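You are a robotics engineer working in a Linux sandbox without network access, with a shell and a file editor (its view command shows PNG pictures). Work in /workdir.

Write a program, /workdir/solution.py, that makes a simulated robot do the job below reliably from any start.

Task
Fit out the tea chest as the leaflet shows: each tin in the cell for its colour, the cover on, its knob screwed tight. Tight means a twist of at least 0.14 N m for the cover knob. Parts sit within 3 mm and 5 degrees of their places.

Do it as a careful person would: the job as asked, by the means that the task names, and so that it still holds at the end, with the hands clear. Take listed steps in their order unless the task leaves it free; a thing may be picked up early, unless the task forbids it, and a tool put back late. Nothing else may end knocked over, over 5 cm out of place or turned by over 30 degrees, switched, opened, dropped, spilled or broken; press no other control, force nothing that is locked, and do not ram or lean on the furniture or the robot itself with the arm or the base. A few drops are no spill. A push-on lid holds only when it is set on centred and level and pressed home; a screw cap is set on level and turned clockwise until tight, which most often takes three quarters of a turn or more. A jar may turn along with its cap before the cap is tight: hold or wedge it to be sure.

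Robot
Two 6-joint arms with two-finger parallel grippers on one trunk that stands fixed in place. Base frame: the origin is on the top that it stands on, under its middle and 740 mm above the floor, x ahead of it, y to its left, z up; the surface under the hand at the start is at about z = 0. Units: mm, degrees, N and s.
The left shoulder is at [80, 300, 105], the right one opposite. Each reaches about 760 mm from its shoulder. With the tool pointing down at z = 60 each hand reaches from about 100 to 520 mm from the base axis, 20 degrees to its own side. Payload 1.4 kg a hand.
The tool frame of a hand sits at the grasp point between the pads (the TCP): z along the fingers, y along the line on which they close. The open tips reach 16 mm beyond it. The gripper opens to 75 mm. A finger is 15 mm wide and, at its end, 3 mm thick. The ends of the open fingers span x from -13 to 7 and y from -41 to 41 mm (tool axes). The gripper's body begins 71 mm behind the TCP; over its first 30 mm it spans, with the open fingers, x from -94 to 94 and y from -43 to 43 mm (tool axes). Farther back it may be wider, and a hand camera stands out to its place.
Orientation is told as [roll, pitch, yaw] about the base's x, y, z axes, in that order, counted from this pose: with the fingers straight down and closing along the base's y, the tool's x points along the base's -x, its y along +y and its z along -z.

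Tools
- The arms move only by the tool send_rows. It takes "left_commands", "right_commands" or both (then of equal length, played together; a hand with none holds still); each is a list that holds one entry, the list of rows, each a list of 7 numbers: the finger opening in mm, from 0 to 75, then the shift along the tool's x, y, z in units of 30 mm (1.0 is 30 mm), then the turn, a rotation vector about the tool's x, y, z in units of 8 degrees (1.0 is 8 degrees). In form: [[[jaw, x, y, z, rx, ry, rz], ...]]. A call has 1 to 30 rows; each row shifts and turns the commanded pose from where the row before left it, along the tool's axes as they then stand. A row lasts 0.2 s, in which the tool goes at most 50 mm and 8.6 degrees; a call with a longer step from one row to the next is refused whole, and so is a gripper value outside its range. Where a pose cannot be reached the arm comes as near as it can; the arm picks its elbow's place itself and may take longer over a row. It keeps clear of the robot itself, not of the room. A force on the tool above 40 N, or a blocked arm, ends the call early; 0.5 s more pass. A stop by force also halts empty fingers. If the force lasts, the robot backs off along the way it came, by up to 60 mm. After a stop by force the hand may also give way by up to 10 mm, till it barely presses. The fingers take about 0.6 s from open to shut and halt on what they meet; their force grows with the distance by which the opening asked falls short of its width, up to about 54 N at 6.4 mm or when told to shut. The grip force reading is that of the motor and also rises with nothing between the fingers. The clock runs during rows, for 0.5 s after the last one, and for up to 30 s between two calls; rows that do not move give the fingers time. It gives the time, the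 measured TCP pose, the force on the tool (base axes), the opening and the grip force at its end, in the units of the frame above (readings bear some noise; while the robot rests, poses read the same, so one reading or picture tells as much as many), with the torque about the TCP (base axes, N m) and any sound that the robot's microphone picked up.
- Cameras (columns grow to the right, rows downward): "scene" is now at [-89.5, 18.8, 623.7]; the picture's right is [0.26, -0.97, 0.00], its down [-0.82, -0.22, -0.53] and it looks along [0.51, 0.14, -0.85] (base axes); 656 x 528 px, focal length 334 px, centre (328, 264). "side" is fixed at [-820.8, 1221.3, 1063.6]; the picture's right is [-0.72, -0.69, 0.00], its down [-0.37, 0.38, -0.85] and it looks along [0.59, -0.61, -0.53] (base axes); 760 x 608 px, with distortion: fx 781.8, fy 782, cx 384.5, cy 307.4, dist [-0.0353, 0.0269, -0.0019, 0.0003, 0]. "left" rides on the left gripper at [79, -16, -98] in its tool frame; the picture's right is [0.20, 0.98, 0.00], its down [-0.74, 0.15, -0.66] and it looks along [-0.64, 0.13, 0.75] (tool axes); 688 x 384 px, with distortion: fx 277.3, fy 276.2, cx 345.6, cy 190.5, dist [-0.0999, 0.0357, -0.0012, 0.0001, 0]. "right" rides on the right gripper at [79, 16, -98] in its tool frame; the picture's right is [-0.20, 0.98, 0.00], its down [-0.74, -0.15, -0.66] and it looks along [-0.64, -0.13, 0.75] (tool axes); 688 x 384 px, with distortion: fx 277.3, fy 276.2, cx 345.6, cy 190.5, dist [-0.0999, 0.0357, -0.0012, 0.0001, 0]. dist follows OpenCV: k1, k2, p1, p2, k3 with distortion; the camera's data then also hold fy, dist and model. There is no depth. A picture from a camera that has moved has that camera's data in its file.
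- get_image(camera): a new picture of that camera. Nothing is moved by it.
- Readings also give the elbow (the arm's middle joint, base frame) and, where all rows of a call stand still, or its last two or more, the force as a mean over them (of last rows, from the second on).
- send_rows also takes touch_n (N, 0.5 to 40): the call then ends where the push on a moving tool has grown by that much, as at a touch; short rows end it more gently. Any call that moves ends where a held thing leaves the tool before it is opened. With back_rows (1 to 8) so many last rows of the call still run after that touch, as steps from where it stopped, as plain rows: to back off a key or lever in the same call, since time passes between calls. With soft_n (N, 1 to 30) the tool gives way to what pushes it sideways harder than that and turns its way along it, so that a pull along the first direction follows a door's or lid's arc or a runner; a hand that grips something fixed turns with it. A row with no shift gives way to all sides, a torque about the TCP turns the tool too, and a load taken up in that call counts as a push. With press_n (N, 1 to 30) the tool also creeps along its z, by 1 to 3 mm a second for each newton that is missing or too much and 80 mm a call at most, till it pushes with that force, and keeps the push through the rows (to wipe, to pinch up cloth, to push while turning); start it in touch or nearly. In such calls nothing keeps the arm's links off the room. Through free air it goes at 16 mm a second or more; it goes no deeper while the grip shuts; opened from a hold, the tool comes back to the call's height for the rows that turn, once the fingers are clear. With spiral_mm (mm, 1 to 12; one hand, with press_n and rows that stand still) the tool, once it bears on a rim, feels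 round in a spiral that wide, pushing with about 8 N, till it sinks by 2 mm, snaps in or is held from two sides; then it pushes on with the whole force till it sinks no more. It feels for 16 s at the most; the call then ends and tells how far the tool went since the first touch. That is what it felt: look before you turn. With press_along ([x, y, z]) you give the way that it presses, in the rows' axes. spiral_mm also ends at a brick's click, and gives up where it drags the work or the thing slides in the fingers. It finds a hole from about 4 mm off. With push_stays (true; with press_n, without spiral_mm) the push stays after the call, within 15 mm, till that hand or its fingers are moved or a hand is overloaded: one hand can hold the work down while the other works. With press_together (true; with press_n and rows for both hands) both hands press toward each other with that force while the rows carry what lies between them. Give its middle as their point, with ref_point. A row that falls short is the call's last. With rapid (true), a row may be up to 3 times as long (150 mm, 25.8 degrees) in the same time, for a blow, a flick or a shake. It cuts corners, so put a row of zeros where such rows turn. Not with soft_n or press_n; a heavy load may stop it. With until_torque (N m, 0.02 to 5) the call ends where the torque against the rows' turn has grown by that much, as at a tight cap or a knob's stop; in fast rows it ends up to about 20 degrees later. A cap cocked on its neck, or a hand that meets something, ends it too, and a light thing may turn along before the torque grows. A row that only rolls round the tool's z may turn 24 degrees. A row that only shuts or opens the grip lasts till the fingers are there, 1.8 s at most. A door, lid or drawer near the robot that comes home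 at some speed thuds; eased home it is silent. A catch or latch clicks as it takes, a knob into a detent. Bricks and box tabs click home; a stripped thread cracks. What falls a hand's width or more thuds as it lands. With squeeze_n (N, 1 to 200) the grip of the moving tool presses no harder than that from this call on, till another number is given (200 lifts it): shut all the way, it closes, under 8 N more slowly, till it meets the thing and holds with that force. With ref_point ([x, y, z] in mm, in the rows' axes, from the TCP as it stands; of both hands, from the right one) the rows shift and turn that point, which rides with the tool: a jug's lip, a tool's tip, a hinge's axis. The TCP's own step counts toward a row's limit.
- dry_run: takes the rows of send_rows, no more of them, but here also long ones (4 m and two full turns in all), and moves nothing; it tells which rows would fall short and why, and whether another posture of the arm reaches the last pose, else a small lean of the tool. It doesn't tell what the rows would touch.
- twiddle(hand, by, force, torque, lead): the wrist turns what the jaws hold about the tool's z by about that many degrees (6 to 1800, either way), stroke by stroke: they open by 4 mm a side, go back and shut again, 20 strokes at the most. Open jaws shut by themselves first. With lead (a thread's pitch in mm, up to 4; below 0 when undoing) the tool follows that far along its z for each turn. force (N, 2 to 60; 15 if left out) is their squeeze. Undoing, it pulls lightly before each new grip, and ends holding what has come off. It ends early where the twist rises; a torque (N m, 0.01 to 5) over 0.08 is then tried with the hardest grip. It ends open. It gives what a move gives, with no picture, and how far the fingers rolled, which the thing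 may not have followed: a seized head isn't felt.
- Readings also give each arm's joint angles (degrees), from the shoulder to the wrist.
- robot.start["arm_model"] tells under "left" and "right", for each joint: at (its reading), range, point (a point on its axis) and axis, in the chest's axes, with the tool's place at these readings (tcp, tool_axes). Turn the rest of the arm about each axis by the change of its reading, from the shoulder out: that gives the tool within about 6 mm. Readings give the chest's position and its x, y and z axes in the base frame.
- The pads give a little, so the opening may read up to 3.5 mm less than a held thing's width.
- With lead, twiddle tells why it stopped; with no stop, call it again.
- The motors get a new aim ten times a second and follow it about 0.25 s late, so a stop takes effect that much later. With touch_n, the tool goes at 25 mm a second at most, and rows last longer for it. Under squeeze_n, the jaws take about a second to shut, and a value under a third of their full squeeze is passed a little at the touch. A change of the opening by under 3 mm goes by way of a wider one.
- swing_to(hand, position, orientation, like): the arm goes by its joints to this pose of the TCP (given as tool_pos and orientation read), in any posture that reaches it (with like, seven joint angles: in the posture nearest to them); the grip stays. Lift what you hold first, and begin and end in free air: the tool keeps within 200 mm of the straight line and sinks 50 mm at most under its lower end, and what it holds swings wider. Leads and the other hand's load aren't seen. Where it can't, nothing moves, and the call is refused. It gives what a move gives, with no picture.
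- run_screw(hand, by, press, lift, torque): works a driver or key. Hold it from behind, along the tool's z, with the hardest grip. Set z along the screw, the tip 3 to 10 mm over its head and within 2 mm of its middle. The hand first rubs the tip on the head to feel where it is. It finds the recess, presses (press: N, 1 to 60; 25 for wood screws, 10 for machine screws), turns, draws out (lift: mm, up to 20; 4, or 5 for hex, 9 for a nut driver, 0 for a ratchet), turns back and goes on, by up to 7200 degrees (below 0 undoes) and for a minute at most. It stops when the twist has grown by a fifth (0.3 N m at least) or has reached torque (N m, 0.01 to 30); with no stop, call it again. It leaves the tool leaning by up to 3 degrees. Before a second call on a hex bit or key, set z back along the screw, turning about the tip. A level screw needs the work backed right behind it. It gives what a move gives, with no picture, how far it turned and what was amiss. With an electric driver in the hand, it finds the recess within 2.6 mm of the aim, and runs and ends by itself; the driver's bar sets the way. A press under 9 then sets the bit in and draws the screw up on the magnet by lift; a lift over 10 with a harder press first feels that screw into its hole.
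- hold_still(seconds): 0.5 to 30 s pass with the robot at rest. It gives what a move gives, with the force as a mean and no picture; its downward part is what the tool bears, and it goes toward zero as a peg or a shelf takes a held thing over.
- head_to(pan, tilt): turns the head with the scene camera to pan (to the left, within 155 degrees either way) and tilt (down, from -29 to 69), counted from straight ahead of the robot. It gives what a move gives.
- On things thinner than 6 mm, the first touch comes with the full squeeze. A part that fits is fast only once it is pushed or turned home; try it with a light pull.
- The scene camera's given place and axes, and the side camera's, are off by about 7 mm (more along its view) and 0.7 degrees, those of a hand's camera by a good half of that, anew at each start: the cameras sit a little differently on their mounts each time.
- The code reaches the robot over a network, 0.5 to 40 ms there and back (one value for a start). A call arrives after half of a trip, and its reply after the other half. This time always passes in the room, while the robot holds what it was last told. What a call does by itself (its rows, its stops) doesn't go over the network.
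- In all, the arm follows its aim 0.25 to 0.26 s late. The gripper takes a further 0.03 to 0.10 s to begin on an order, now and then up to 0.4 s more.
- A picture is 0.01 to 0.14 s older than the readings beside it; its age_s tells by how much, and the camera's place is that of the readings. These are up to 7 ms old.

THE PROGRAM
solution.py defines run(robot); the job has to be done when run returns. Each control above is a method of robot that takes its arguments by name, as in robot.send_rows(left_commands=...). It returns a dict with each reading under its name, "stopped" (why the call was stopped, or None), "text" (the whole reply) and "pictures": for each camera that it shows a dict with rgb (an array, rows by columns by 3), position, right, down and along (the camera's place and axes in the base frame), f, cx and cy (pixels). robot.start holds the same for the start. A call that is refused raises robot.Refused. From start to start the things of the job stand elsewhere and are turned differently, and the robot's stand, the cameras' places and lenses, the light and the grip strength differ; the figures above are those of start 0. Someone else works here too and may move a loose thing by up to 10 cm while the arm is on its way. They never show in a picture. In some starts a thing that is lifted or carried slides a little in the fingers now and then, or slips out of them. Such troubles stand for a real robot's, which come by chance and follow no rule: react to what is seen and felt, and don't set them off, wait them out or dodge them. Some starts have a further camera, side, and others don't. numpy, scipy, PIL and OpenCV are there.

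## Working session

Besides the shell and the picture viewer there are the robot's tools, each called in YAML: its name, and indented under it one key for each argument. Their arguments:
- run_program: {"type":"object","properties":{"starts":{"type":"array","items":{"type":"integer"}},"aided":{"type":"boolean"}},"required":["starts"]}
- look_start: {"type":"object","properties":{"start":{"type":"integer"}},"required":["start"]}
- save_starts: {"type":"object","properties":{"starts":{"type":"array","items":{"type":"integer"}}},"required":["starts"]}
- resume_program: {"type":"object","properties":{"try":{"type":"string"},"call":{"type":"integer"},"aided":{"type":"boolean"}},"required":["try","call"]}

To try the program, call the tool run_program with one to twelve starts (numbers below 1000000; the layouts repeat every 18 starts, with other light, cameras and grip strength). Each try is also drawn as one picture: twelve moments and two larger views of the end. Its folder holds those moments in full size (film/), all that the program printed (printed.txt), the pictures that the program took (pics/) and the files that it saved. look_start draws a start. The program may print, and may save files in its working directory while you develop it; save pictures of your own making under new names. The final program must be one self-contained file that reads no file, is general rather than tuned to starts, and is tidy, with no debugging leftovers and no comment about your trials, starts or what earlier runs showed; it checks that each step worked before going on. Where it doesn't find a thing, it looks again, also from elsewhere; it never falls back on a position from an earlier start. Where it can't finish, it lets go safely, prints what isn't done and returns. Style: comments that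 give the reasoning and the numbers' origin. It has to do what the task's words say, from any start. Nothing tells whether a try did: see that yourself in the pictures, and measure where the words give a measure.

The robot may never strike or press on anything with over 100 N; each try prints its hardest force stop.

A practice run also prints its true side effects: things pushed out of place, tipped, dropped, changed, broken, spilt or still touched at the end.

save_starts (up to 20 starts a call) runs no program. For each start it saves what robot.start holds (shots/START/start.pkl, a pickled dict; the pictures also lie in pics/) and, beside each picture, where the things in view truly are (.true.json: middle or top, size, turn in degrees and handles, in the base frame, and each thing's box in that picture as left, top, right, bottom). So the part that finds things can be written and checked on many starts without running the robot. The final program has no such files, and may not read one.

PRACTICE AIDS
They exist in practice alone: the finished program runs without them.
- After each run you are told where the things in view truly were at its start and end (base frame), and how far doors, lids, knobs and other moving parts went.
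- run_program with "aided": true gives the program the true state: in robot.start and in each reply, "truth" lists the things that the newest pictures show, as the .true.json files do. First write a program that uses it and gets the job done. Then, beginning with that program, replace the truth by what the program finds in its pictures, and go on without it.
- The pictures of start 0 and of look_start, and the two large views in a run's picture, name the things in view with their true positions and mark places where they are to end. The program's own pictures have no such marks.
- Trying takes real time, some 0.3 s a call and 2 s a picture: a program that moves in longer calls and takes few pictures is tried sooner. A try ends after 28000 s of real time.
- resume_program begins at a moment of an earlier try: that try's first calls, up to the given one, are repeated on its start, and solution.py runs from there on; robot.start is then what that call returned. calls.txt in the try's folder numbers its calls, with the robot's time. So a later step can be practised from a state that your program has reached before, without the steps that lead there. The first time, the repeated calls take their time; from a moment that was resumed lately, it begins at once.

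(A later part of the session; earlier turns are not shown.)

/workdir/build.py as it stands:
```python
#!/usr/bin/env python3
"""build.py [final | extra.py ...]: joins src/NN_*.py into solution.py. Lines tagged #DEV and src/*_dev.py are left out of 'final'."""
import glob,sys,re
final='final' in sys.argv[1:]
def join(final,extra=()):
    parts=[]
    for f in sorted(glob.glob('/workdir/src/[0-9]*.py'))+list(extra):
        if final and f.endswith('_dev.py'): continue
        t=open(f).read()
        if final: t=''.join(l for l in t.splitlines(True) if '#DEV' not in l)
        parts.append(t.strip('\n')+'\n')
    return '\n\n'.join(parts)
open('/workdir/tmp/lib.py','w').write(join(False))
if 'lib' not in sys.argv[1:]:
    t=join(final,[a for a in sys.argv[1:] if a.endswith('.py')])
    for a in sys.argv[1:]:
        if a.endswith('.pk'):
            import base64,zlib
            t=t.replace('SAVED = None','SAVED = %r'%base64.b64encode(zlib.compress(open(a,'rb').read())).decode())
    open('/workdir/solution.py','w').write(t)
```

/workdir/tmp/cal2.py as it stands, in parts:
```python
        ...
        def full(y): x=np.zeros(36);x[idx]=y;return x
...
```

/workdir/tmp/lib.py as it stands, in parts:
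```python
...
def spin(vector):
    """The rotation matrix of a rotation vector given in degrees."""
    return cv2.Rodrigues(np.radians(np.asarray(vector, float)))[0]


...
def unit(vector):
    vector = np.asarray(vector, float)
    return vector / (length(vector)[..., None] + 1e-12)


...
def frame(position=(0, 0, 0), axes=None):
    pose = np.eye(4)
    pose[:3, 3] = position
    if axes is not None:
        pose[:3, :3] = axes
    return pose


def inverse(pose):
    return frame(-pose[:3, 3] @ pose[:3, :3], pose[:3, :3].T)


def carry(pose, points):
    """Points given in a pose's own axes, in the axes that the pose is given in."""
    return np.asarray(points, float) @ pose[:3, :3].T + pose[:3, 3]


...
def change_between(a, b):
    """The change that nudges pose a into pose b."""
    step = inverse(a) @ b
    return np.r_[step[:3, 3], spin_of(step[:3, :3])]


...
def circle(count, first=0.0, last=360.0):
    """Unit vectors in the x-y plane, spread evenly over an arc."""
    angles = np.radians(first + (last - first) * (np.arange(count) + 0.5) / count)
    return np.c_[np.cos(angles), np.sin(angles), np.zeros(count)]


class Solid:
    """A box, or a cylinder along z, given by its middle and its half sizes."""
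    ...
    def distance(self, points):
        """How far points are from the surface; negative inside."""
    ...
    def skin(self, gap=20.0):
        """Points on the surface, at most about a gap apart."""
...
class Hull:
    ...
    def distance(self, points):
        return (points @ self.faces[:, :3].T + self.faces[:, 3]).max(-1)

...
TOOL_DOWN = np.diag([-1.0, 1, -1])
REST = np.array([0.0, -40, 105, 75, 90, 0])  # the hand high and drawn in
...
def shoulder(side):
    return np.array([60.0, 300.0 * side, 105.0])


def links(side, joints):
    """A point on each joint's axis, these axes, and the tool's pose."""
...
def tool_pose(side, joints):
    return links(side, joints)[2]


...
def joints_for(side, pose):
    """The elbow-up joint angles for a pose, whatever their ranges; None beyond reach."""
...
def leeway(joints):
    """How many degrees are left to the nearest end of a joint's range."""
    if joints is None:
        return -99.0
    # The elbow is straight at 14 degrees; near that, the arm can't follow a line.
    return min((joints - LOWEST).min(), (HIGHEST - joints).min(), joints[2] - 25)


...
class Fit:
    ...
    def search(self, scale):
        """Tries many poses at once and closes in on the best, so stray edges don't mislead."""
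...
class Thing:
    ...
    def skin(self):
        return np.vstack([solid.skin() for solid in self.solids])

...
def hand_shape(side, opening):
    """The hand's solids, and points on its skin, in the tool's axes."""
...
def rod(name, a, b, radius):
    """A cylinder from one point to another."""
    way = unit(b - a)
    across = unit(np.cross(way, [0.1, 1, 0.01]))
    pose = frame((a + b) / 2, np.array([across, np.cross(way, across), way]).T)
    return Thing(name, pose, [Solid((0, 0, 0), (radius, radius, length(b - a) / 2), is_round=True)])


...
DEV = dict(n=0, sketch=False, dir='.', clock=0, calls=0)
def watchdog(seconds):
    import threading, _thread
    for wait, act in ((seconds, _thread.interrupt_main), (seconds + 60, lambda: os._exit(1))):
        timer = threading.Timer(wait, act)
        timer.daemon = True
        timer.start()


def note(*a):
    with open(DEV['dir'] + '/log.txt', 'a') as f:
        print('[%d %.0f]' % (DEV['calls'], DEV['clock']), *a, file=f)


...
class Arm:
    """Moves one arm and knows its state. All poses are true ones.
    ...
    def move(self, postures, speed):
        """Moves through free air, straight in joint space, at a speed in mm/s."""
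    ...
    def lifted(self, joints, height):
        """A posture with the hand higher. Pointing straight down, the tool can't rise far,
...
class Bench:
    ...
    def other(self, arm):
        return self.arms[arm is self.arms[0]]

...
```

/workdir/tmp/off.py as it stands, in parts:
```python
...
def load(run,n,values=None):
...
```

```bash
cd /workdir && ./lg 023_start26 "^.261 " 230 | head -24; sed -n '/^26[0-9] /p;/^27[01] /p' runs/023_start26/moves.txt | sed 's/  */ /g' | cut -c1-170; echo; ./lg 023_start23 "^.481 " 230 | head -14;  ./lg 023_start23 "^.28[0-9] " 230 | head -34
```

```text
[261 366] chest [-1.63 0.91 -0.65 0.12 0.12 0.15] 230 0.92 [0.08 0.05 0.06 0.04 0.08 0.05]
[261 366] refit short divider 3 [0 -0.5 -0.01 0.01 -0 0.01] 18 merit 0.43 share 1.00 exposed 0.17
[261 366] confirm short divider 3 True [0 -0.5 -0.01 0.01 -0 0.01]
[261 366] CHECKPOINT short divider 3 real 530 cpu 90 mem 385
[261 366] plan breakfast tin 6 41 5.8
[261 366] -> right home 5.8 tilt 10 [1.97 0 31.68] [-10 -21 137 73 88 25.] [35 29 81 69 80 110.]
[262 370] REPLY send_rows stopped in row 7 (right hand): the arm was blocked (arm near the robot's body); the commanded pose is now the measured one {'stops so far': 1, 'stopped in row 7 (right hand)': "the arm was blocked (arm ne
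[262 370] SETBACK the right arm stopped in row 7 (right hand): the arm was blocked (arm near the robot's body); the commanded pose is now the measured one [([156.0, -296.0, 35.0], 164.0, 0)]
[263 372] REPLY send_rows None {'stops so far': 1}
[263 372] CHECKPOINT recover real 535 cpu 92 mem 385
[263 372] plan breakfast tin 6 41 7.6
[263 372] -> right home 7.6 tilt 10 [1.97 0 31.68] [18 -18 137 73 95 -16.] [35 29 81 69 80 110.]
[264 376] REPLY send_rows None {'stops so far': 1}
[265 377] REPLY send_rows None {'stops so far': 1}
[266 378] REPLY send_rows None {'stops so far': 1}
[267 378] refit breakfast tin [1.07 1.17 0.73 -0.83 2.31 0.] 92 merit 0.79 share 0.79 exposed 0.91
[268 379] REPLY send_rows None {'stops so far': 1}
[269 380] REPLY send_rows None {'stops so far': 1}
[269 380] settled 1 [0.74 1.33 -1.34] [0.3 -0.55 -0.05]
[270 380] REPLY send_rows None {'right hand out of reach, approached as far as the arm can': "row 1 (row 1: the arm would meet the robot's body; short by 6.0 mm and 0.0 degrees)", 'stops so far': 1}
[270 380] SETBACK the right arm fell short [([156.0, -296.0, 35.0], 164.0, 0)]
[271 382] REPLY send_rows None {'right hand out of reach, approached as far as the arm can': "row 2 (row 2: the arm would meet the robot's body; short by 9.0 mm and 1.0 degrees)", 'stops so far': 1}
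[271 382] SETBACK the right arm fell short [([156.0, -296.0, 35.0], 164.0, 0)]
[272 382] REPLY send_rows None {'right hand out of reach, approached as far as the arm can': "row 1 (row 1: the arm would meet the robot's body; short by 9.0 mm and 1.0 degrees)", 'stops so far': 1}
260 r at [ 298.3 -118.5 99.6] q [ 35. -2. 112. 55. 101. 32.] lag [-0.12 -0.55 -0.85 0.51 -0.27 -0.36] F [ 0.1 -0.1 -1. ] M [ 0.01 -0.01 -0.01] w 15.8
262 r at [ 181.6 -265.4 118.7] q [ -5. -25. 125. 79. 88. 23.] lag [-9.88 -4.89 2.3 6.31 -3.52 -2.61] F [-1.6 -1.1 -1.2] M [0.07 0. 0. ] w 74.6
263 r at [ 182.7 -265.9 167.4] q [ -8. -30. 117. 85. 84. 19.] lag [-0.8 -0.37 -0.31 1.07 -0.68 -0.71] F [ 0.7 1.5 -1. ] M [-0.01 0. -0.05] w 74.6
264 r at [ 156. -273.2 125. ] q [ 19. -27. 126. 85. 96. -15.] lag [ 0.29 -0.38 1.16 0.09 0.14 -0.15] F [ 0.2 -0.9 0.9] M [ 0.04 0.01 -0.04] w 74.6
265 r at [ 155. -273.5 104.9] q [ 18. -19. 128. 83. 95. -16.] lag [-0.39 -0.02 1.13 -0.19 -0.76 -0.46] F [0.8 0.5 0.4] M [-0.01 0.06 0. ] w 74.6
266 r at [ 155.2 -273.8 104.4] q [ 18. -19. 129. 83. 95. -16.] lag [-0.29 -0.03 1.04 -0.06 -0.84 -0.46] F [-0.3 0.8 1.1] M [ 0.01 0.01 -0.02] w 74.6
268 r at [ 154.6 -277.1 90.1] q [ 16. -21. 132. 79. 94. -19.] lag [-0.06 -0.91 1.26 -0.09 -0.66 -0.07] F [0.7 1.5 0.4] M [-0.04 0.01 -0.01] w 69.6
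269 r at [ 152. -278. 90.6] q [ 16. -22. 132. 80. 94. -18.] lag [ 0.26 -0.54 0.88 0.7 -0.71 0.58] F [-0.2 -0.7 -0.8] M [-0.02 -0.06 0.06] w 69.6
270 r at [ 151.9 -277.9 90.6] q [ 16. -22. 132. 80. 94. -19.] lag [-0.12 0.91 5.99 -6.43 -0.65 0.42] F [ 0.4 -0.9 -0.2] M [ 0.01 -0.03 0.03] w 69.6
271 r at [ 148.7 -276.9 97.6] q [ 16. -22. 131. 82. 94. -18.] lag [ 1.53 -16.47 -5.04 3.29 1.7 1.32] F [ 0. -0.9 -1.1] M [ 0. -0.02 0.02] w 69.6

[481 692] chest [0.36 1.24 -0.35 -0.1 0.04 -0.05] 224 0.83 [0.06 0.05 0.09 0.06 0.07 0.04]
[481 692] refit earl grey tin [1.98 1.18 -0.65 -0.38 0.2 0.] 115 merit 0.92 share 0.92 exposed 1.00
[481 692] confirm earl grey tin True [1.98 1.18 -0.65 -0.38 0.2 0.]
[481 692] CHECKPOINT earl grey tin real 862 cpu 196 mem 385
[481 692] plan berry tin 6 33 11.0
[481 692] -> right home 11.0 tilt 5 [1.99 0 32.34] [-11 -26 139 72 88 25.] [41 27 81 73 84 76.]
[485 703] refit berry tin [-2.3 0.7 1.65 5.07 11.82 -0.01] 93 merit 0.74 share 0.74 exposed 1.00
[488 705] refit berry tin [-0.92 -1.09 -1.7 -2.31 -0.13 -0.] 100 merit 0.78 share 0.78 exposed 1.00
[489 706] REPLY send_rows None {'right hand out of reach, approached as far as the arm can': "row 2 (row 2: the arm would meet the robot's body; short by 9.0 mm and 1.0 degrees)"}
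[489 706] SETBACK the right arm fell short [([156.0, -290.0, 35.0], -123.0, 0)]
[490 708] CHECKPOINT recover real 872 cpu 198 mem 385
[490 708] plan berry tin 9 33 15.3
[490 708] -> right home 15.3 tilt 20 [1.88 0 30.35] [-10 -23 139 72 88 29.] [62 11 108 52 107 -114.]
[490 708] SETBACK there is no free way for the right arm [([156.0, -290.0, 35.0], -123.0, 0)]
[283 381] load ginger tin [-0.3 -0.06 0.37 -0.16 0.13 0.] 89 0.86 [0.12 0.04 0.1 0.08 0.12 0.2] w 46.7
[283 381] chest [-0.97 0.04 -0.72 -0.02 -0.25 -0.16] 203 0.91 [0.05 0.09 0.11 0.06 0.07 0.04]
[284 382] settled 0 [0.27 -0.46 -0.64] [-0.13 -0.03 -0.03]
[285 383] tin [-1.46 1.73 25.01]
[286 385] tin [-0.34 1.07 0.28]
[291 389] chest [0.87 0.49 -0.69 0.08 -0.31 0.04] 206 0.94 [0.05 0.07 0.08 0.04 0.07 0.03]
[291 389] refit ginger tin [1.64 0.15 0.34 -0.2 -0.04 0.] 77 merit 0.93 share 0.93 exposed 0.65
[291 389] confirm ginger tin True [1.64 0.15 0.34 -0.2 -0.04 0.]
[291 389] CHECKPOINT ginger tin real 608 cpu 128 mem 385
[291 389] plan lemon tin 32 33 4.2
[291 389] -> right home 4.2 tilt 10 [1.97 0 30.99] [59 -35 141 66 94 36.] [44 32 71 67 84 -27.]
[291 389] SETBACK there is no free way for the right arm [([116.0, -191.0, 35.0], -79.0, 0)]
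[292 395] CHECKPOINT recover real 614 cpu 132 mem 385
[292 395] plan lemon tin 32 33 4.5
[292 395] -> right home 4.5 tilt 10 [1.97 0 30.99] [59 -35 141 66 94 36.] [44 32 71 67 84 -27.]
[292 395] SETBACK there is no free way for the right arm [([116.0, -191.0, 35.0], -79.0, 0)]
[292 395] CHECKPOINT recover real 618 cpu 135 mem 385
[292 395] plan lemon tin 32 33 4.7
[292 395] -> right home 4.7 tilt 10 [1.97 0 30.99] [59 -35 141 66 94 36.] [44 32 71 67 84 -27.]
[292 395] SETBACK there is no free way for the right arm [([116.0, -191.0, 35.0], -79.0, 0)]
[292 395] CHECKPOINT recover real 622 cpu 139 mem 385
[292 395] plan lemon tin 32 33 5.0
[292 395] -> right home 5.0 tilt 10 [1.97 0 30.99] [59 -35 141 66 94 36.] [44 32 71 67 84 -27.]
[292 395] SETBACK there is no free way for the right arm [([116.0, -191.0, 35.0], -79.0, 0)]
[292 395] CHECKPOINT recover real 626 cpu 144 mem 385
[292 395] plan lemon tin 32 33 5.2
[292 395] -> right home 5.2 tilt 10 [1.97 0 30.99] [59 -35 141 66 94 36.] [44 32 71 67 84 -27.]
[292 395] SETBACK there is no free way for the right arm [([116.0, -191.0, 35.0], -79.0, 0)]
[292 395] CHECKPOINT recover real 631 cpu 148 mem 385
[292 395] plan lemon tin 32 33 5.4
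[292 395] -> right home 5.4 tilt 10 [1.97 0 31.68] [85 -20 137 71 95 -38.] [33 28 81 68 79 102.]
[296 420] refit lemon tin [1.07 -0.46 0.92 0.48 0.72 -0.] 107 merit 0.86 share 0.86 exposed 0.98
[297 421] settled 0 [0.49 -1.52 -0.67] [-0.28 0.01 -0.19]
[298 422] REPLY send_rows None {'right hand out of reach, approached as far as the arm can': "row 3 (row 3: the arm would meet the robot's body; short by 7.0 mm and 0.0 degrees)"}
```

View /workdir/runs/023_start26/film.png

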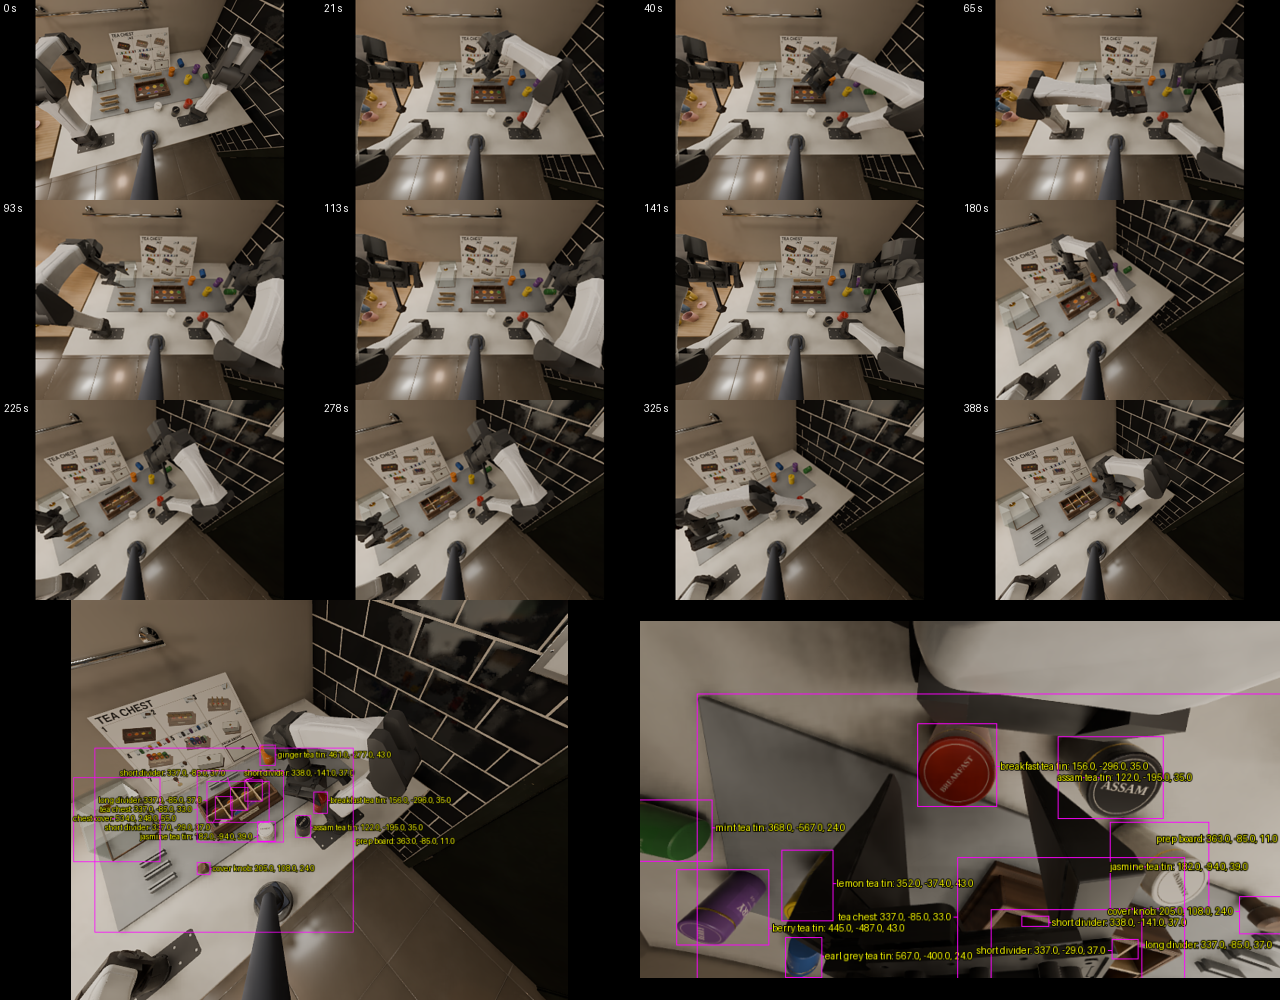

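```bash
cd /workdir && cat > tmp/d1.py <<'EOF'
def run(robot):
    import re
    watchdog(900)
    DEV['job']=None
    arm = Arm(robot, 'right'); other = Arm(robot, 'left')
    other.move([other.lifted(other.joints, 60), REST], 220)
    dice = np.random.default_rng(0)
    out = []
    t0 = time.time()
    for swing in (0, 45, 90, -40):
        base = frame(shoulder(-1) * [1, 1, 0] + spin(swing * Z) @ [230, 0, 150], spin(swing * Z) @ TOOL_DOWN)
        arm.move([arm.lifted(arm.joints, 40), joints_for(-1, base)], 200)
        base = tool_pose(-1, arm.aim)
        n = 0
        for _ in range(20000):
            if n >= 450 or time.time() - t0 > 800: break
            axes = spin(swing * Z) @ spin([dice.uniform(-45, 45), dice.uniform(-30, 55), 0]) @ spin(dice.uniform(-115, 115) * Z) @ TOOL_DOWN
            p = shoulder(-1) * [1, 1, 0] + spin(swing * Z) @ [dice.uniform(40, 190), dice.uniform(-90, 90), dice.uniform(25, 190)]
            q = joints_for(-1, frame(p, axes))
            if leeway(q) < 3: continue
            pts = carry(frame(p, axes), hand_shape(-1, 75)[1])
            P = links(-1, q)[0]
            d = min(rod('a', P[0] * [1, 1, 0], P[0] + 40 * Z, 45).distance(pts).min(), rod('a', P[1], P[2], 45).distance(pts).min())
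            if not -5 < d < 45: continue
            n += 1
            row = [75.0, *(change_between(base, frame(p, axes)) / [30, 30, 30, 8, 8, 8]).tolist()]
            try:
                r = robot.dry_run(right_commands=[[row]])
            except robot.Refused as e:
                note('refused', e); continue
            out.append((q, r['text']))
            if len(out) < 8: note(q, round(d), {k: v for k, v in r.items() if k != 'pictures'})
        pickle.dump(out, open('dry.pkl', 'wb'))
    note(len(out), time.time() - t0)
EOF
./build.py tmp/d1.py
```

```text
(no output)
```

run_program:
  starts: [0]
  aided: true

```text
start 0: the program crashed; ended at 44 s after 1355 calls; force stops 0; side effects: none; picture: runs/024_start0/film.png
truly, at the start (base frame, mm): long divider middle [478.0, 215.0, 27.0], turned -90.0 degrees; short divider middle [248.0, 515.0, 27.0], turned -90.0 degrees; short divider middle [293.0, 515.0, 27.0], turned -90.0 degrees; short divider middle [338.0, 515.0, 27.0], turned -90.0 degrees; breakfast tea tin middle [126.0, 46.0, 35.0], turned 77.0 degrees; ginger tea tin middle [184.0, 146.0, 39.0], turned 102.0 degrees; lemon tea tin middle [103.0, -155.0, 35.0], turned -39.0 degrees; mint tea tin middle [367.0, 40.0, 43.0], turned 157.0 degrees; jasmine tea tin middle [443.0, -28.0, 43.0], turned -178.0 degrees; earl grey tea tin middle [246.0, -280.0, 35.0], turned 57.0 degrees; berry tea tin middle [294.0, -55.0, 43.0], turned -80.0 degrees; assam tea tin middle [206.0, 0.0, 43.0], turned 179.0 degrees; chest cover middle [443.0, 507.0, 56.0], turned -90.0 degrees; cover knob middle [119.0, 503.0, 16.0], turned -10.0 degrees; tea chest middle [338.0, 215.0, 33.0], turned -90.0 degrees; prep board middle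 [363.0, 215.0, 11.0], turned -90.0 degrees
truly, at the end (base frame, mm): long divider middle [478.0, 215.0, 27.0], turned -90.0 degrees; short divider middle [248.0, 515.0, 27.0], turned -90.0 degrees; short divider middle [293.0, 515.0, 27.0], turned -90.0 degrees; short divider middle [338.0, 515.0, 27.0], turned -90.0 degrees; breakfast tea tin middle [126.0, 46.0, 35.0], turned 77.0 degrees; ginger tea tin middle [184.0, 146.0, 39.0], turned 102.0 degrees; lemon tea tin middle [103.0, -155.0, 35.0], turned -39.0 degrees; mint tea tin middle [367.0, 40.0, 43.0], turned 157.0 degrees; jasmine tea tin middle [443.0, -28.0, 43.0], turned -178.0 degrees; earl grey tea tin middle [246.0, -280.0, 35.0], turned 57.0 degrees; berry tea tin middle [294.0, -55.0, 43.0], turned -80.0 degrees; assam tea tin middle [206.0, 0.0, 43.0], turned 179.0 degrees; chest cover middle [443.0, 507.0, 56.0], turned -90.0 degrees; cover knob middle [119.0, 503.0, 16.0], turned -10.0 degrees; tea chest middle [338.0, 215.0, 33.0], turned -90.0 degrees; prep board middle [363.0, 215.0, 11.0], turned -90.0 degrees
Traceback (most recent call last):
  File "solution.py", line 2304, in run
    arm.move([arm.lifted(arm.joints, 40), joints_for(-1, base)], 200)
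    ~~~~~~~~^^^^^^^^^^^^^^^^^^^^^^^^^^^^^^^^^^^^^^^^^^^^^^^^^^^^^^^^^
  File "solution.py", line 1370, in move
    self.follow(np.array([np.interp(times, clock, column) for column in fine.T]).T)
    ~~~~~~~~~~~^^^^^^^^^^^^^^^^^^^^^^^^^^^^^^^^^^^^^^^^^^^^^^^^^^^^^^^^^^^^^^^^^^^^
  File "solution.py", line 1354, in follow
    self.play(aims)
    ~~~~~~~~~^^^^^^
  File "solution.py", line 1329, in play
    raise Setback("the %s arm %s" % (self.name, reply["stopped"] or "fell short"))
<run_path>.Setback: the right arm stopped in row 20 (right hand): the arm was blocked (forearm on something outside); the commanded pose is now the measured one
```

```bash
cd /workdir && cut -c1-700 runs/024*/log.txt | head -12
```

```text
[0 0] [  7.48  25.61 111.06  74.37  76.97  -6.18] 44 {'stopped': None, 'text': 'every row is in reach', 'every row is in reach': '', 'truth': [{'name': 'long divider', 'centre': [478.0, 215.0, 27.0], 'size': [227.0, 4.0, 38.0], 'yaw': -90.0, 'tilt': 0, 'foot_top_z': [8.0, 46.0]}, {'name': 'short divider', 'centre': [248.0, 515.0, 27.0], 'size': [115.0, 4.0, 38.0], 'yaw': -90.0, 'tilt': 0, 'foot_top_z': [8.0, 46.0]}, {'name': 'short divider', 'centre': [293.0, 515.0, 27.0], 'size': [115.0, 4.0, 38.0], 'yaw': -90.0, 'tilt': 0, 'foot_top_z': [8.0, 46.0]}, {'name': 'short divider', 'centre': [338.0, 515.0, 27.0], 'size': [115.0, 4.0, 38.0], 'yaw': -90.0, 'tilt': 0, 'foot_top_z': [8.0, 46.0]}, {'
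[0 0] [-28.   -14.69 133.54  72.01  76.54  54.65] 31 {'stopped': None, 'text': 'every row is in reach', 'every row is in reach': '', 'truth': [{'name': 'long divider', 'centre': [478.0, 215.0, 27.0], 'size': [227.0, 4.0, 38.0], 'yaw': -90.0, 'tilt': 0, 'foot_top_z': [8.0, 46.0]}, {'name': 'short divider', 'centre': [248.0, 515.0, 27.0], 'size': [115.0, 4.0, 38.0], 'yaw': -90.0, 'tilt': 0, 'foot_top_z': [8.0, 46.0]}, {'name': 'short divider', 'centre': [293.0, 515.0, 27.0], 'size': [115.0, 4.0, 38.0], 'yaw': -90.0, 'tilt': 0, 'foot_top_z': [8.0, 46.0]}, {'name': 'short divider', 'centre': [338.0, 515.0, 27.0], 'size': [115.0, 4.0, 38.0], 'yaw': -90.0, 'tilt': 0, 'foot_top_z': [8.0, 46.0]}, {'
[0 0] [-23.7   -8.77 112.88  78.14  81.72   1.07] 30 {'stopped': None, 'text': 'every row is in reach', 'every row is in reach': '', 'truth': [{'name': 'long divider', 'centre': [478.0, 215.0, 27.0], 'size': [227.0, 4.0, 38.0], 'yaw': -90.0, 'tilt': 0, 'foot_top_z': [8.0, 46.0]}, {'name': 'short divider', 'centre': [248.0, 515.0, 27.0], 'size': [115.0, 4.0, 38.0], 'yaw': -90.0, 'tilt': 0, 'foot_top_z': [8.0, 46.0]}, {'name': 'short divider', 'centre': [293.0, 515.0, 27.0], 'size': [115.0, 4.0, 38.0], 'yaw': -90.0, 'tilt': 0, 'foot_top_z': [8.0, 46.0]}, {'name': 'short divider', 'centre': [338.0, 515.0, 27.0], 'size': [115.0, 4.0, 38.0], 'yaw': -90.0, 'tilt': 0, 'foot_top_z': [8.0, 46.0]}, {'
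[0 0] [ 46.08  31.69 121.47  82.14  87.1  -21.47] -2 {'stopped': None, 'text': "right hand would fall short: row 1 (row 1: the arm would meet the robot's body; short by 15.0 mm and 6.0 degrees; no clear posture reaches the last pose from here)", 'right hand would fall short': "row 1 (row 1: the arm would meet the robot's body; short by 15.0 mm and 6.0 degrees; no clear posture reaches the last pose from here)", 'truth': [{'name': 'long divider', 'centre': [478.0, 215.0, 27.0], 'size': [227.0, 4.0, 38.0], 'yaw': -90.0, 'tilt': 0, 'foot_top_z': [8.0, 46.0]}, {'name': 'short divider', 'centre': [248.0, 515.0, 27.0], 'size': [115.0, 4.0, 38.0], 'yaw': -90.0, 'tilt': 0, 'foot_top_z': [8.0, 46.0]}
[0 0] [-32.75 -42.78 129.42  77.67  90.12  61.36] 28 {'stopped': None, 'text': 'every row is in reach', 'every row is in reach': '', 'truth': [{'name': 'long divider', 'centre': [478.0, 215.0, 27.0], 'size': [227.0, 4.0, 38.0], 'yaw': -90.0, 'tilt': 0, 'foot_top_z': [8.0, 46.0]}, {'name': 'short divider', 'centre': [248.0, 515.0, 27.0], 'size': [115.0, 4.0, 38.0], 'yaw': -90.0, 'tilt': 0, 'foot_top_z': [8.0, 46.0]}, {'name': 'short divider', 'centre': [293.0, 515.0, 27.0], 'size': [115.0, 4.0, 38.0], 'yaw': -90.0, 'tilt': 0, 'foot_top_z': [8.0, 46.0]}, {'name': 'short divider', 'centre': [338.0, 515.0, 27.0], 'size': [115.0, 4.0, 38.0], 'yaw': -90.0, 'tilt': 0, 'foot_top_z': [8.0, 46.0]}, {'
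[0 0] [ 44.16  23.69 133.94  74.53  96.26  20.93] 1 {'stopped': None, 'text': "right hand would fall short: row 1 (row 1: the arm would meet the robot's body; short by 32.0 mm and 8.0 degrees; no clear posture reaches the last pose from here; it does with the tool turned by [-13.0, 6.0, 4.0] degrees about the base axes)", 'right hand would fall short': "row 1 (row 1: the arm would meet the robot's body; short by 32.0 mm and 8.0 degrees; no clear posture reaches the last pose from here; it does with the tool turned by [-13.0, 6.0, 4.0] degrees about the base axes)", 'truth': [{'name': 'long divider', 'centre': [478.0, 215.0, 27.0], 'size': [227.0, 4.0, 38.0], 'yaw': -90.0, 'tilt': 0, 'foot_to
[0 0] [ 16.23 -26.67 142.25  74.79 101.55 -89.92] 5 {'stopped': None, 'text': "right hand would fall short: row 1 (row 1: the arm would meet the robot's body; short by 8.0 mm and 6.0 degrees; no clear posture reaches the last pose from here; it does with the tool turned by [-5.0, 14.0, -3.0] degrees about the base axes)", 'right hand would fall short': "row 1 (row 1: the arm would meet the robot's body; short by 8.0 mm and 6.0 degrees; no clear posture reaches the last pose from here; it does with the tool turned by [-5.0, 14.0, -3.0] degrees about the base axes)", 'truth': [{'name': 'long divider', 'centre': [478.0, 215.0, 27.0], 'size': [227.0, 4.0, 38.0], 'yaw': -90.0, 'tilt': 0, 'foot_to
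```

```bash
cd /workdir && cat > tmp/d2.py <<'EOF'
import sys; sys.path.insert(0,'tmp')
from lib import *
import re
data=pickle.load(open('runs/024_start0/dry.pkl','rb'))
print(collections.Counter(re.sub(r'[-\d.]+','#',t)[:110] for q,t in data).most_common(8))
Q=np.array([q for q,t in data]); bad=np.array(['would meet' in t for q,t in data]); 
short=np.array([float(re.search(r'short by ([\d.]+)',t).group(1)) if 'short by' in t else 0 for q,t in data])
solids,_=hand_shape(-1,75)
groups={'finger':np.vstack([s.corners for s in solids[:8]]),'rail':solids[8].skin(12),'motor':solids[9].skin(12),'cam':solids[10].skin(12)}
rows=[]
for q in Q:
    P,A,T=links(-1,q)
    shapes=[rod('a',P[0]*[1,1,0],P[0]+40*Z,45),rod('a',P[1],P[2],45)]
    rows.append([s.distance(carry(T,g)).min() for s in shapes for g in groups.values()])
rows=np.array(rows); k=rows.argmin(1); d=rows.min(1)
names=[a+b for a in('foot ','upper ') for b in groups]
for i,n in enumerate(names):
    m=k==i
    if m.any(): print(n,m.sum(),'bad d',np.percentile(d[m&bad],[50,90,100]) if (m&bad).any() else None,'good d',np.percentile(d[m&~bad],[0,10,50]) if (m&~bad).any() else None)
im=np.full((900,1500,3),255,np.uint8)
for q,b,i,s in zip(Q,bad,k,short):
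    P,A,T=links(-1,q)
    if b: continue
    pts=carry(T,np.vstack(list(groups.values())))
    u=unit(P[2]-P[1]); F=frame(P[1],np.array([np.cross(A[1],u),A[1],u]).T)
    l=carry(inverse(F),pts)
    for p in l[(l[:,2]>50)&(l[:,2]<260)]: cv2.circle(im,(int(250+2*p[0]),int(220+2*p[1])),1,(0,0,0),-1) if abs(p[:2]).max()<110 else 0
    for p in l[abs(l[:,1])<30]: cv2.circle(im,(int(650+2*p[0]),int(650-2*p[2])),1,(0,0,0),-1) if abs(p[0])<110 else 0
    l=pts-P[0]*[1,1,0]
    for p in l[l[:,2]<70]: cv2.circle(im,(int(250+2*p[0]),int(670+2*p[1])),1,(255,0,0),-1) if abs(p[:2]).max()<110 else 0
    l=l@spin(q[0]*Z)
    for p in l[(l[:,2]>70)&(l[:,2]<135)]: cv2.circle(im,(int(1200+2*p[0]),int(220+2*p[1])),1,(0,0,255),-1) if abs(p[:2]).max()<110 else 0
    for p in l[abs(l[:,1])<30]: cv2.circle(im,(int(1200+2*p[0]),int(890-2*p[2])),1,(0,128,0),-1) if abs(p[0])<110 and p[2]<210 else 0
for c in ((250,220),(250,670),(1200,220),(650,650),(1200,890)):
    for r in (0,45,65): cv2.circle(im,c,2*r+1,(0,180,255),1)
cv2.imwrite('tmp/a.png',im)
EOF
python3 tmp/d2.py
```

```text
[('every row is in reach', 872), ("right hand would fall short: row # (row #: the arm would meet the robot's body; short by # mm and # degrees; n", 378), ("right hand would fall short: row # (row #: the arm would meet the robot's body; short by # mm and # degrees; a", 100)]
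foot finger 135 bad d [ 6.   24.32 41.56] good d [ 1.56  6.8  23.07]
foot rail 5 bad d [-1.09  1.05  1.59] good d [25.01 25.24 26.15]
foot motor 3 bad d [30.03 30.03 30.03] good d [17.78 18.59 21.83]
foot cam 26 bad d [ 2.11 33.77 41.35] good d [ 7.78 12.93 20.86]
upper finger 480 bad d [ 6.69 34.77 44.94] good d [-0.84  9.79 26.04]
upper rail 35 bad d [10.1  23.6  33.13] good d [18.79 21.58 23.69]
upper motor 6 bad d [20.33 26.99 28.66] good d [31.61 32.27 35.58]
upper cam 660 bad d [11.48 37.17 44.84] good d [-8.26 -0.98 18.15]
```

View /workdir/tmp/a.png

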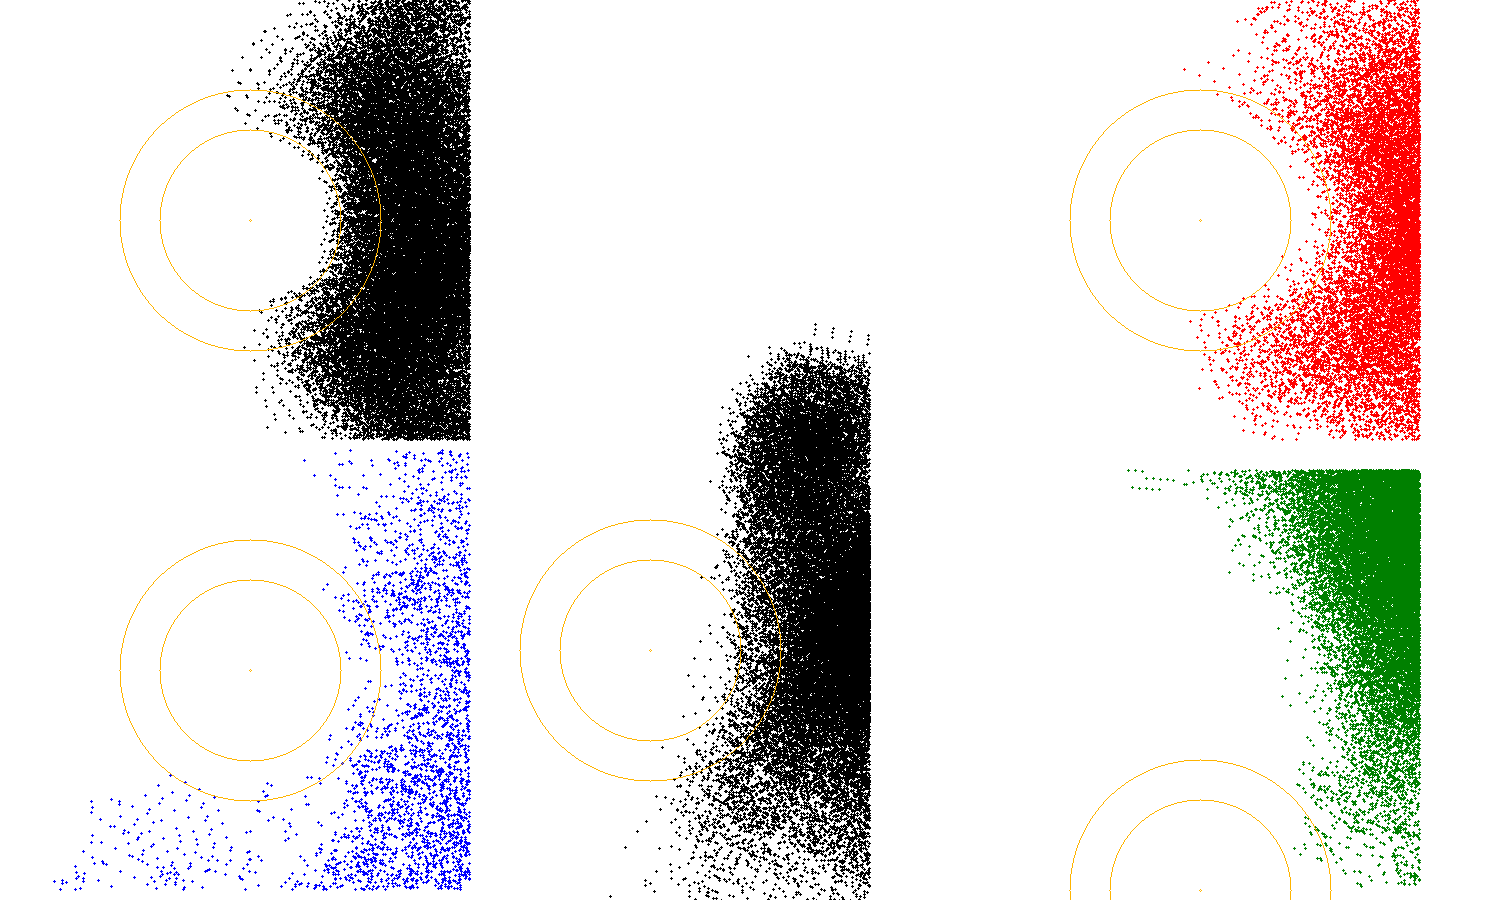

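```bash
cd /workdir && cat >> tmp/d2.py <<'EOF'
np.set_printoptions(precision=0)
for q,r,s,(_,t) in list(zip(Q[bad&(d>18)],rows[bad&(d>18)],short[bad&(d>18)],[x for x,m in zip(data,bad&(d>18)) if m]))[::5]: print(q,r,s,t.split('degrees;')[1][:40])
print()
for q,r in list(zip(Q[~bad&(d<2)],rows[~bad&(d<2)]))[::8]: print(q,r)
EOF
python3 tmp/d2.py | tail -n +10
```

```text
[ 49.   7. 130.  72.  80. -45.] [ 42.  78. 122.  48.  40.  56.  99.  31.] 15.0  no clear posture reaches the last pose 
[ 66.  -4. 132.  72.  87.  30.] [ 35.  64. 107.  55.  29.  46.  89.  42.] 17.0  no clear posture reaches the last pose 
[ 51.  -8. 132.  81.  97. 109.] [ 42.  61.  88. 159.  25.  47.  73. 142.] 12.0  no clear posture reaches the last pose 
[ 99.  25. 121.  80.  98. -27.] [ 45. 105. 149.  78.  52.  73. 115.  21.] 41.0  no clear posture reaches the last pose 
[ 87.  12. 125.  82.  90. -72.] [ 44.  94. 127. 120.  43.  68.  97.  96.] 6.0  no clear posture reaches the last pose 
[ 88.   3. 130.  77. 114.  89.] [ 50.  81. 115. 124.  38.  61.  93. 109.] 14.0  no clear posture reaches the last pose 
[129. -58. 160.  44.  93. -71.] [42. 40. 30. 69. 67. 48. 32. 63.] 130.0  no clear posture reaches the last pose 
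[109.  -0. 128.  64. 114.  29.] [114. 116. 145.  45.  96.  98. 126.  26.] 99.0  no clear posture reaches the last pose 
[111. -22. 118.  77. 103.  14.] [108. 116. 147.  57.  99. 107. 132.  19.] 61.0  another posture of the arm reaches the 
[130. -13. 110.  81. 114.  15.] [133. 144. 175.  76. 118. 126. 148.  32.] 81.0  another posture of the arm reaches the 
[154. -32. 132.  74. 113. -50.] [42. 62. 92. 85. 41. 60. 89. 74.] 108.0  another posture of the arm reaches the 
[ 97. -13. 127.  68.  74. -48.] [ 85.  95. 134.  55.  70.  83. 122.  45.] 88.0  another posture of the arm reaches the 
[ 93.   1. 122.  65.  94. -13.] [126. 137. 165.  46. 111. 116. 145.  25.] 80.0  no clear posture reaches the last pose 
[118.   7. 135.  76. 116. -50.] [51. 71. 98. 97. 33. 51. 76. 72.] 121.0  another posture of the arm reaches the 
[ 86. -29. 147.  66.  92. -81.] [21. 36. 50. 87. 19. 23. 36. 79.] 155.0  no clear posture reaches the last pose 
[120. -20. 123.  85.  73. -54.] [ 47.  72. 117.  59.  33.  57. 100.  40.] 141.0  another posture of the arm reaches the 
[110.  -1. 120.  84.  86. -59.] [ 56.  92. 135.  99.  40.  69. 110.  74.] 99.0  no clear posture reaches the last pose 
[105. -13. 138.  64. 114.  74.] [ 50.  67.  99. 102.  33.  49.  83.  91.] 10.0  no clear posture reaches the last pose 
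[131.   7. 126.  67.  95. -33.] [ 79. 106. 148.  58.  71.  85. 125.  38.] 152.0  another posture of the arm reaches the 
[ 56.   6. 129.  76.  85.  76.] [ 53.  89. 115. 153.  45.  68.  92. 135.] 21.0  no clear posture reaches the last pose 
[ 81. -39. 149.  65.  67.  75.] [ 20.  31.  42. 113.  23.  23.  35. 115.] 4.0  no clear posture reaches the last pose 
[ 92.  -8. 136.  70. 109. 101.] [ 59.  78.  98. 147.  41.  59.  81. 133.] 19.0  no clear posture reaches the last pose 
[138. -28. 132.  76. 123.  62.] [40. 50. 93. 54. 37. 47. 87. 42.] 102.0  another posture of the arm reaches the 
[ 74.  -4. 131.  75.  85.  86.] [ 62.  84. 106. 161.  42.  65.  89. 147.] 8.0  no clear posture reaches the last pose 
[ 98. -48. 138.  68.  81. -95.] [ 37.  53.  73. 108.  35.  52.  74. 107.] 66.0  another posture of the arm reaches the 
[ 91.  28. 105.  84.  97.  -9.] [119. 170. 209. 108. 113. 126. 153.  33.] 86.0  no clear posture reaches the last pose 
[146. -27. 134.  74. 124.  65.] [39. 49. 88. 60. 34. 44. 84. 46.] 126.0  another posture of the arm reaches the 
[132.   8. 131.  73.  95. -50.] [ 36.  75. 117.  77.  32.  53.  94.  56.] 156.0  no clear posture reaches the last pose 
[ 87.  -3. 127.  82.  65. -78.] [ 50.  72. 114.  76.  34.  54.  95.  60.] 115.0  another posture of the arm reaches the 
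[153.   3. 132.  76. 113.  48.] [ 49.  67. 109.  49.  37.  47.  87.  34.] 183.0  no clear posture reaches the last pose 

[-12.  19. 122.  80.  95.  -7.] [ 54. 111. 146.  59.  60.  82. 112.  -3.]
[ 29.  10. 134.  78. 101.  23.] [14. 59. 93. 26. 25. 37. 69. -4.]
[-14. -10. 140.  55.  56.   2.] [ 84.  88. 114.  12.  74.  70.  96.  -0.]
[ -8.  -4. 134.  59.  67. -33.] [ 98. 101. 132.  18.  80.  83. 114.  -1.]
[ 30.  -5. 130.  72.  87. -26.] [ 56.  79. 117.  24.  49.  61. 100.  -2.]
[ 86.   3. 125.  77.  86. -25.] [ 57.  90. 129.  45.  50.  69. 106.  -1.]
[ 30.  -6. 133.  65.  85.   8.] [ 76.  94. 121.  12.  71.  74. 103.  -1.]
[ 69.  21. 124.  76.  77. -15.] [ 61. 113. 146.  47.  79.  89. 116.  -1.]
[ 14.  -3. 123.  82.  80. -11.] [ 67.  94. 126.  59.  58.  76. 105.  -8.]
[ 68.  -3. 128.  68.  82. -15.] [ 93. 108. 135.  21.  82.  89. 116.  -3.]
```

```bash
cd /workdir && cat > tmp/d3.py <<'EOF'
import sys; sys.path.insert(0,'tmp')
from lib import *
from scipy.optimize import minimize
import re
data=pickle.load(open('runs/024_start0/dry.pkl','rb'))[:900]
Q=np.array([q for q,t in data]); bad=np.array(['would meet' in t for q,t in data]); 
short=np.array([float(re.search(r'short by ([\d.]+)',t).group(1)) if 'short by' in t else 0 for q,t in data])
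solids,skin=hand_shape(-1,75)
F=np.vstack([skin[:110]]); 
U=[];B=[];S=[]
for q in Q:
    P,A,T=links(-1,q)
    u=unit(P[2]-P[1]); U.append(inverse(frame(P[1],np.array([np.cross(A[1],u),A[1],u]).T))@T); B.append(frame(-P[0]*[1,1,0])@T); S.append(inverse(frame(P[0]*[1,1,0],spin(q[0]*Z)))@T)
U,B,S=[np.array([carry(t,skin) for t in x]) for x in (U,B,S)]
cam=skin[:,0]>60
def gaps(p):
    up=np.hypot(U[...,0],U[...,1]); 
    sh=Solid((0,0,0),(p[2],p[2],p[3]),True).distance(U[...,[0,2,1]])
    return np.array([(np.hypot(up,np.minimum(U[...,2],0))-np.where(cam,p[0],p[1])).min(1), sh.min(1)-p[4], Solid((0,0,0),(p[5],p[6],p[7])).distance(B).min(1)-p[4], Solid((0,0,0),(p[8],p[9],p[10])).distance(B).min(1)-p[4]])
def loss(p): return np.log1p(np.exp(np.clip(gaps(p).min(0)*np.where(bad,1,-1)/1.0,-30,6))).sum()
best=None
for p0 in ([42,50,35,35,15,38,100,20,38,38,70],[40,55,40,40,12,38,100,30,45,45,80]):
    r=minimize(loss,p0,method='Powell',options=dict(xtol=.05,ftol=1e-3)); print(r.x,r.fun)
    if best is None or r.fun<best.fun: best=r
g=gaps(best.x); d=g.min(0)
for i in range(4):
    m=g.argmin(0)==i
    print(i,m.sum(),np.sort(d[m&bad])[-8:],np.sort(d[m&~bad])[:8])
for i in np.flatnonzero(bad&(d>4)): print(Q[i].round(),(tool_pose(-1,Q[i])[:3,3]-[60,-300,0]).round(),g[:,i].round(),short[i])
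EOF
python3 tmp/d3.py
```

```text
[38.95 48.45 11.48 55.27  1.14 36.2  99.47 58.46 43.75 26.58 72.58] 134.59762789370808
[ 40.03  48.39 -21.24  35.39  -2.37  40.85 104.27  59.8  -26.39  46.94  80.  ] 143.0803333849604
0 723 [ 3.49  4.48  4.66  7.52  7.87 10.47 11.56 13.23] [-9.56 -4.29 -3.96 -2.29 -1.56 -1.5  -1.25 -1.13]
1 27 [-8.2  -6.93 -6.35 -4.45 -3.63  0.28] [0.64 1.05 1.88 2.53 5.02 5.9  7.33 7.97]
2 135 [-0.77  0.5   0.57  1.56  3.09  3.4   3.43  3.52] [-1.63 -1.44 -1.31 -0.57 -0.37 -0.21 -0.16 -0.04]
3 15 [-8.13 -2.68 -1.53] [ 2.29  2.4   4.56  9.37  9.6  10.38 11.19 24.08]
[-30. -51. 145.  77.  52.  65.] [132.  79. 135.] [ 8. 18. 62. 46.] 5.0
[-38.   4. 137.  72.  64. -64.] [ 95. -27.  25.] [13. 23. 21. 31.] 102.0
[109.   3. 132.  70. 114.  32.] [  8. 125.  40.] [12. 29. 15. 53.] 30.0
[ 52. -53. 151.  60.  84. -77.] [109.  97.  62.] [ 8. 37. 19. 25.] 6.0
[ 21. -20. 142.  43.  73. -10.] [162. 106.  36.] [ 5. 24. 30. 23.] 8.0
[ 57. -51. 144.  73. 119. 108.] [110.  89.  91.] [ 4. 26. 38. 44.] 4.0
[  45.  -50.  151.   60.   94. -106.] [149.  74.  64.] [10. 37. 25. 29.] 6.0
```

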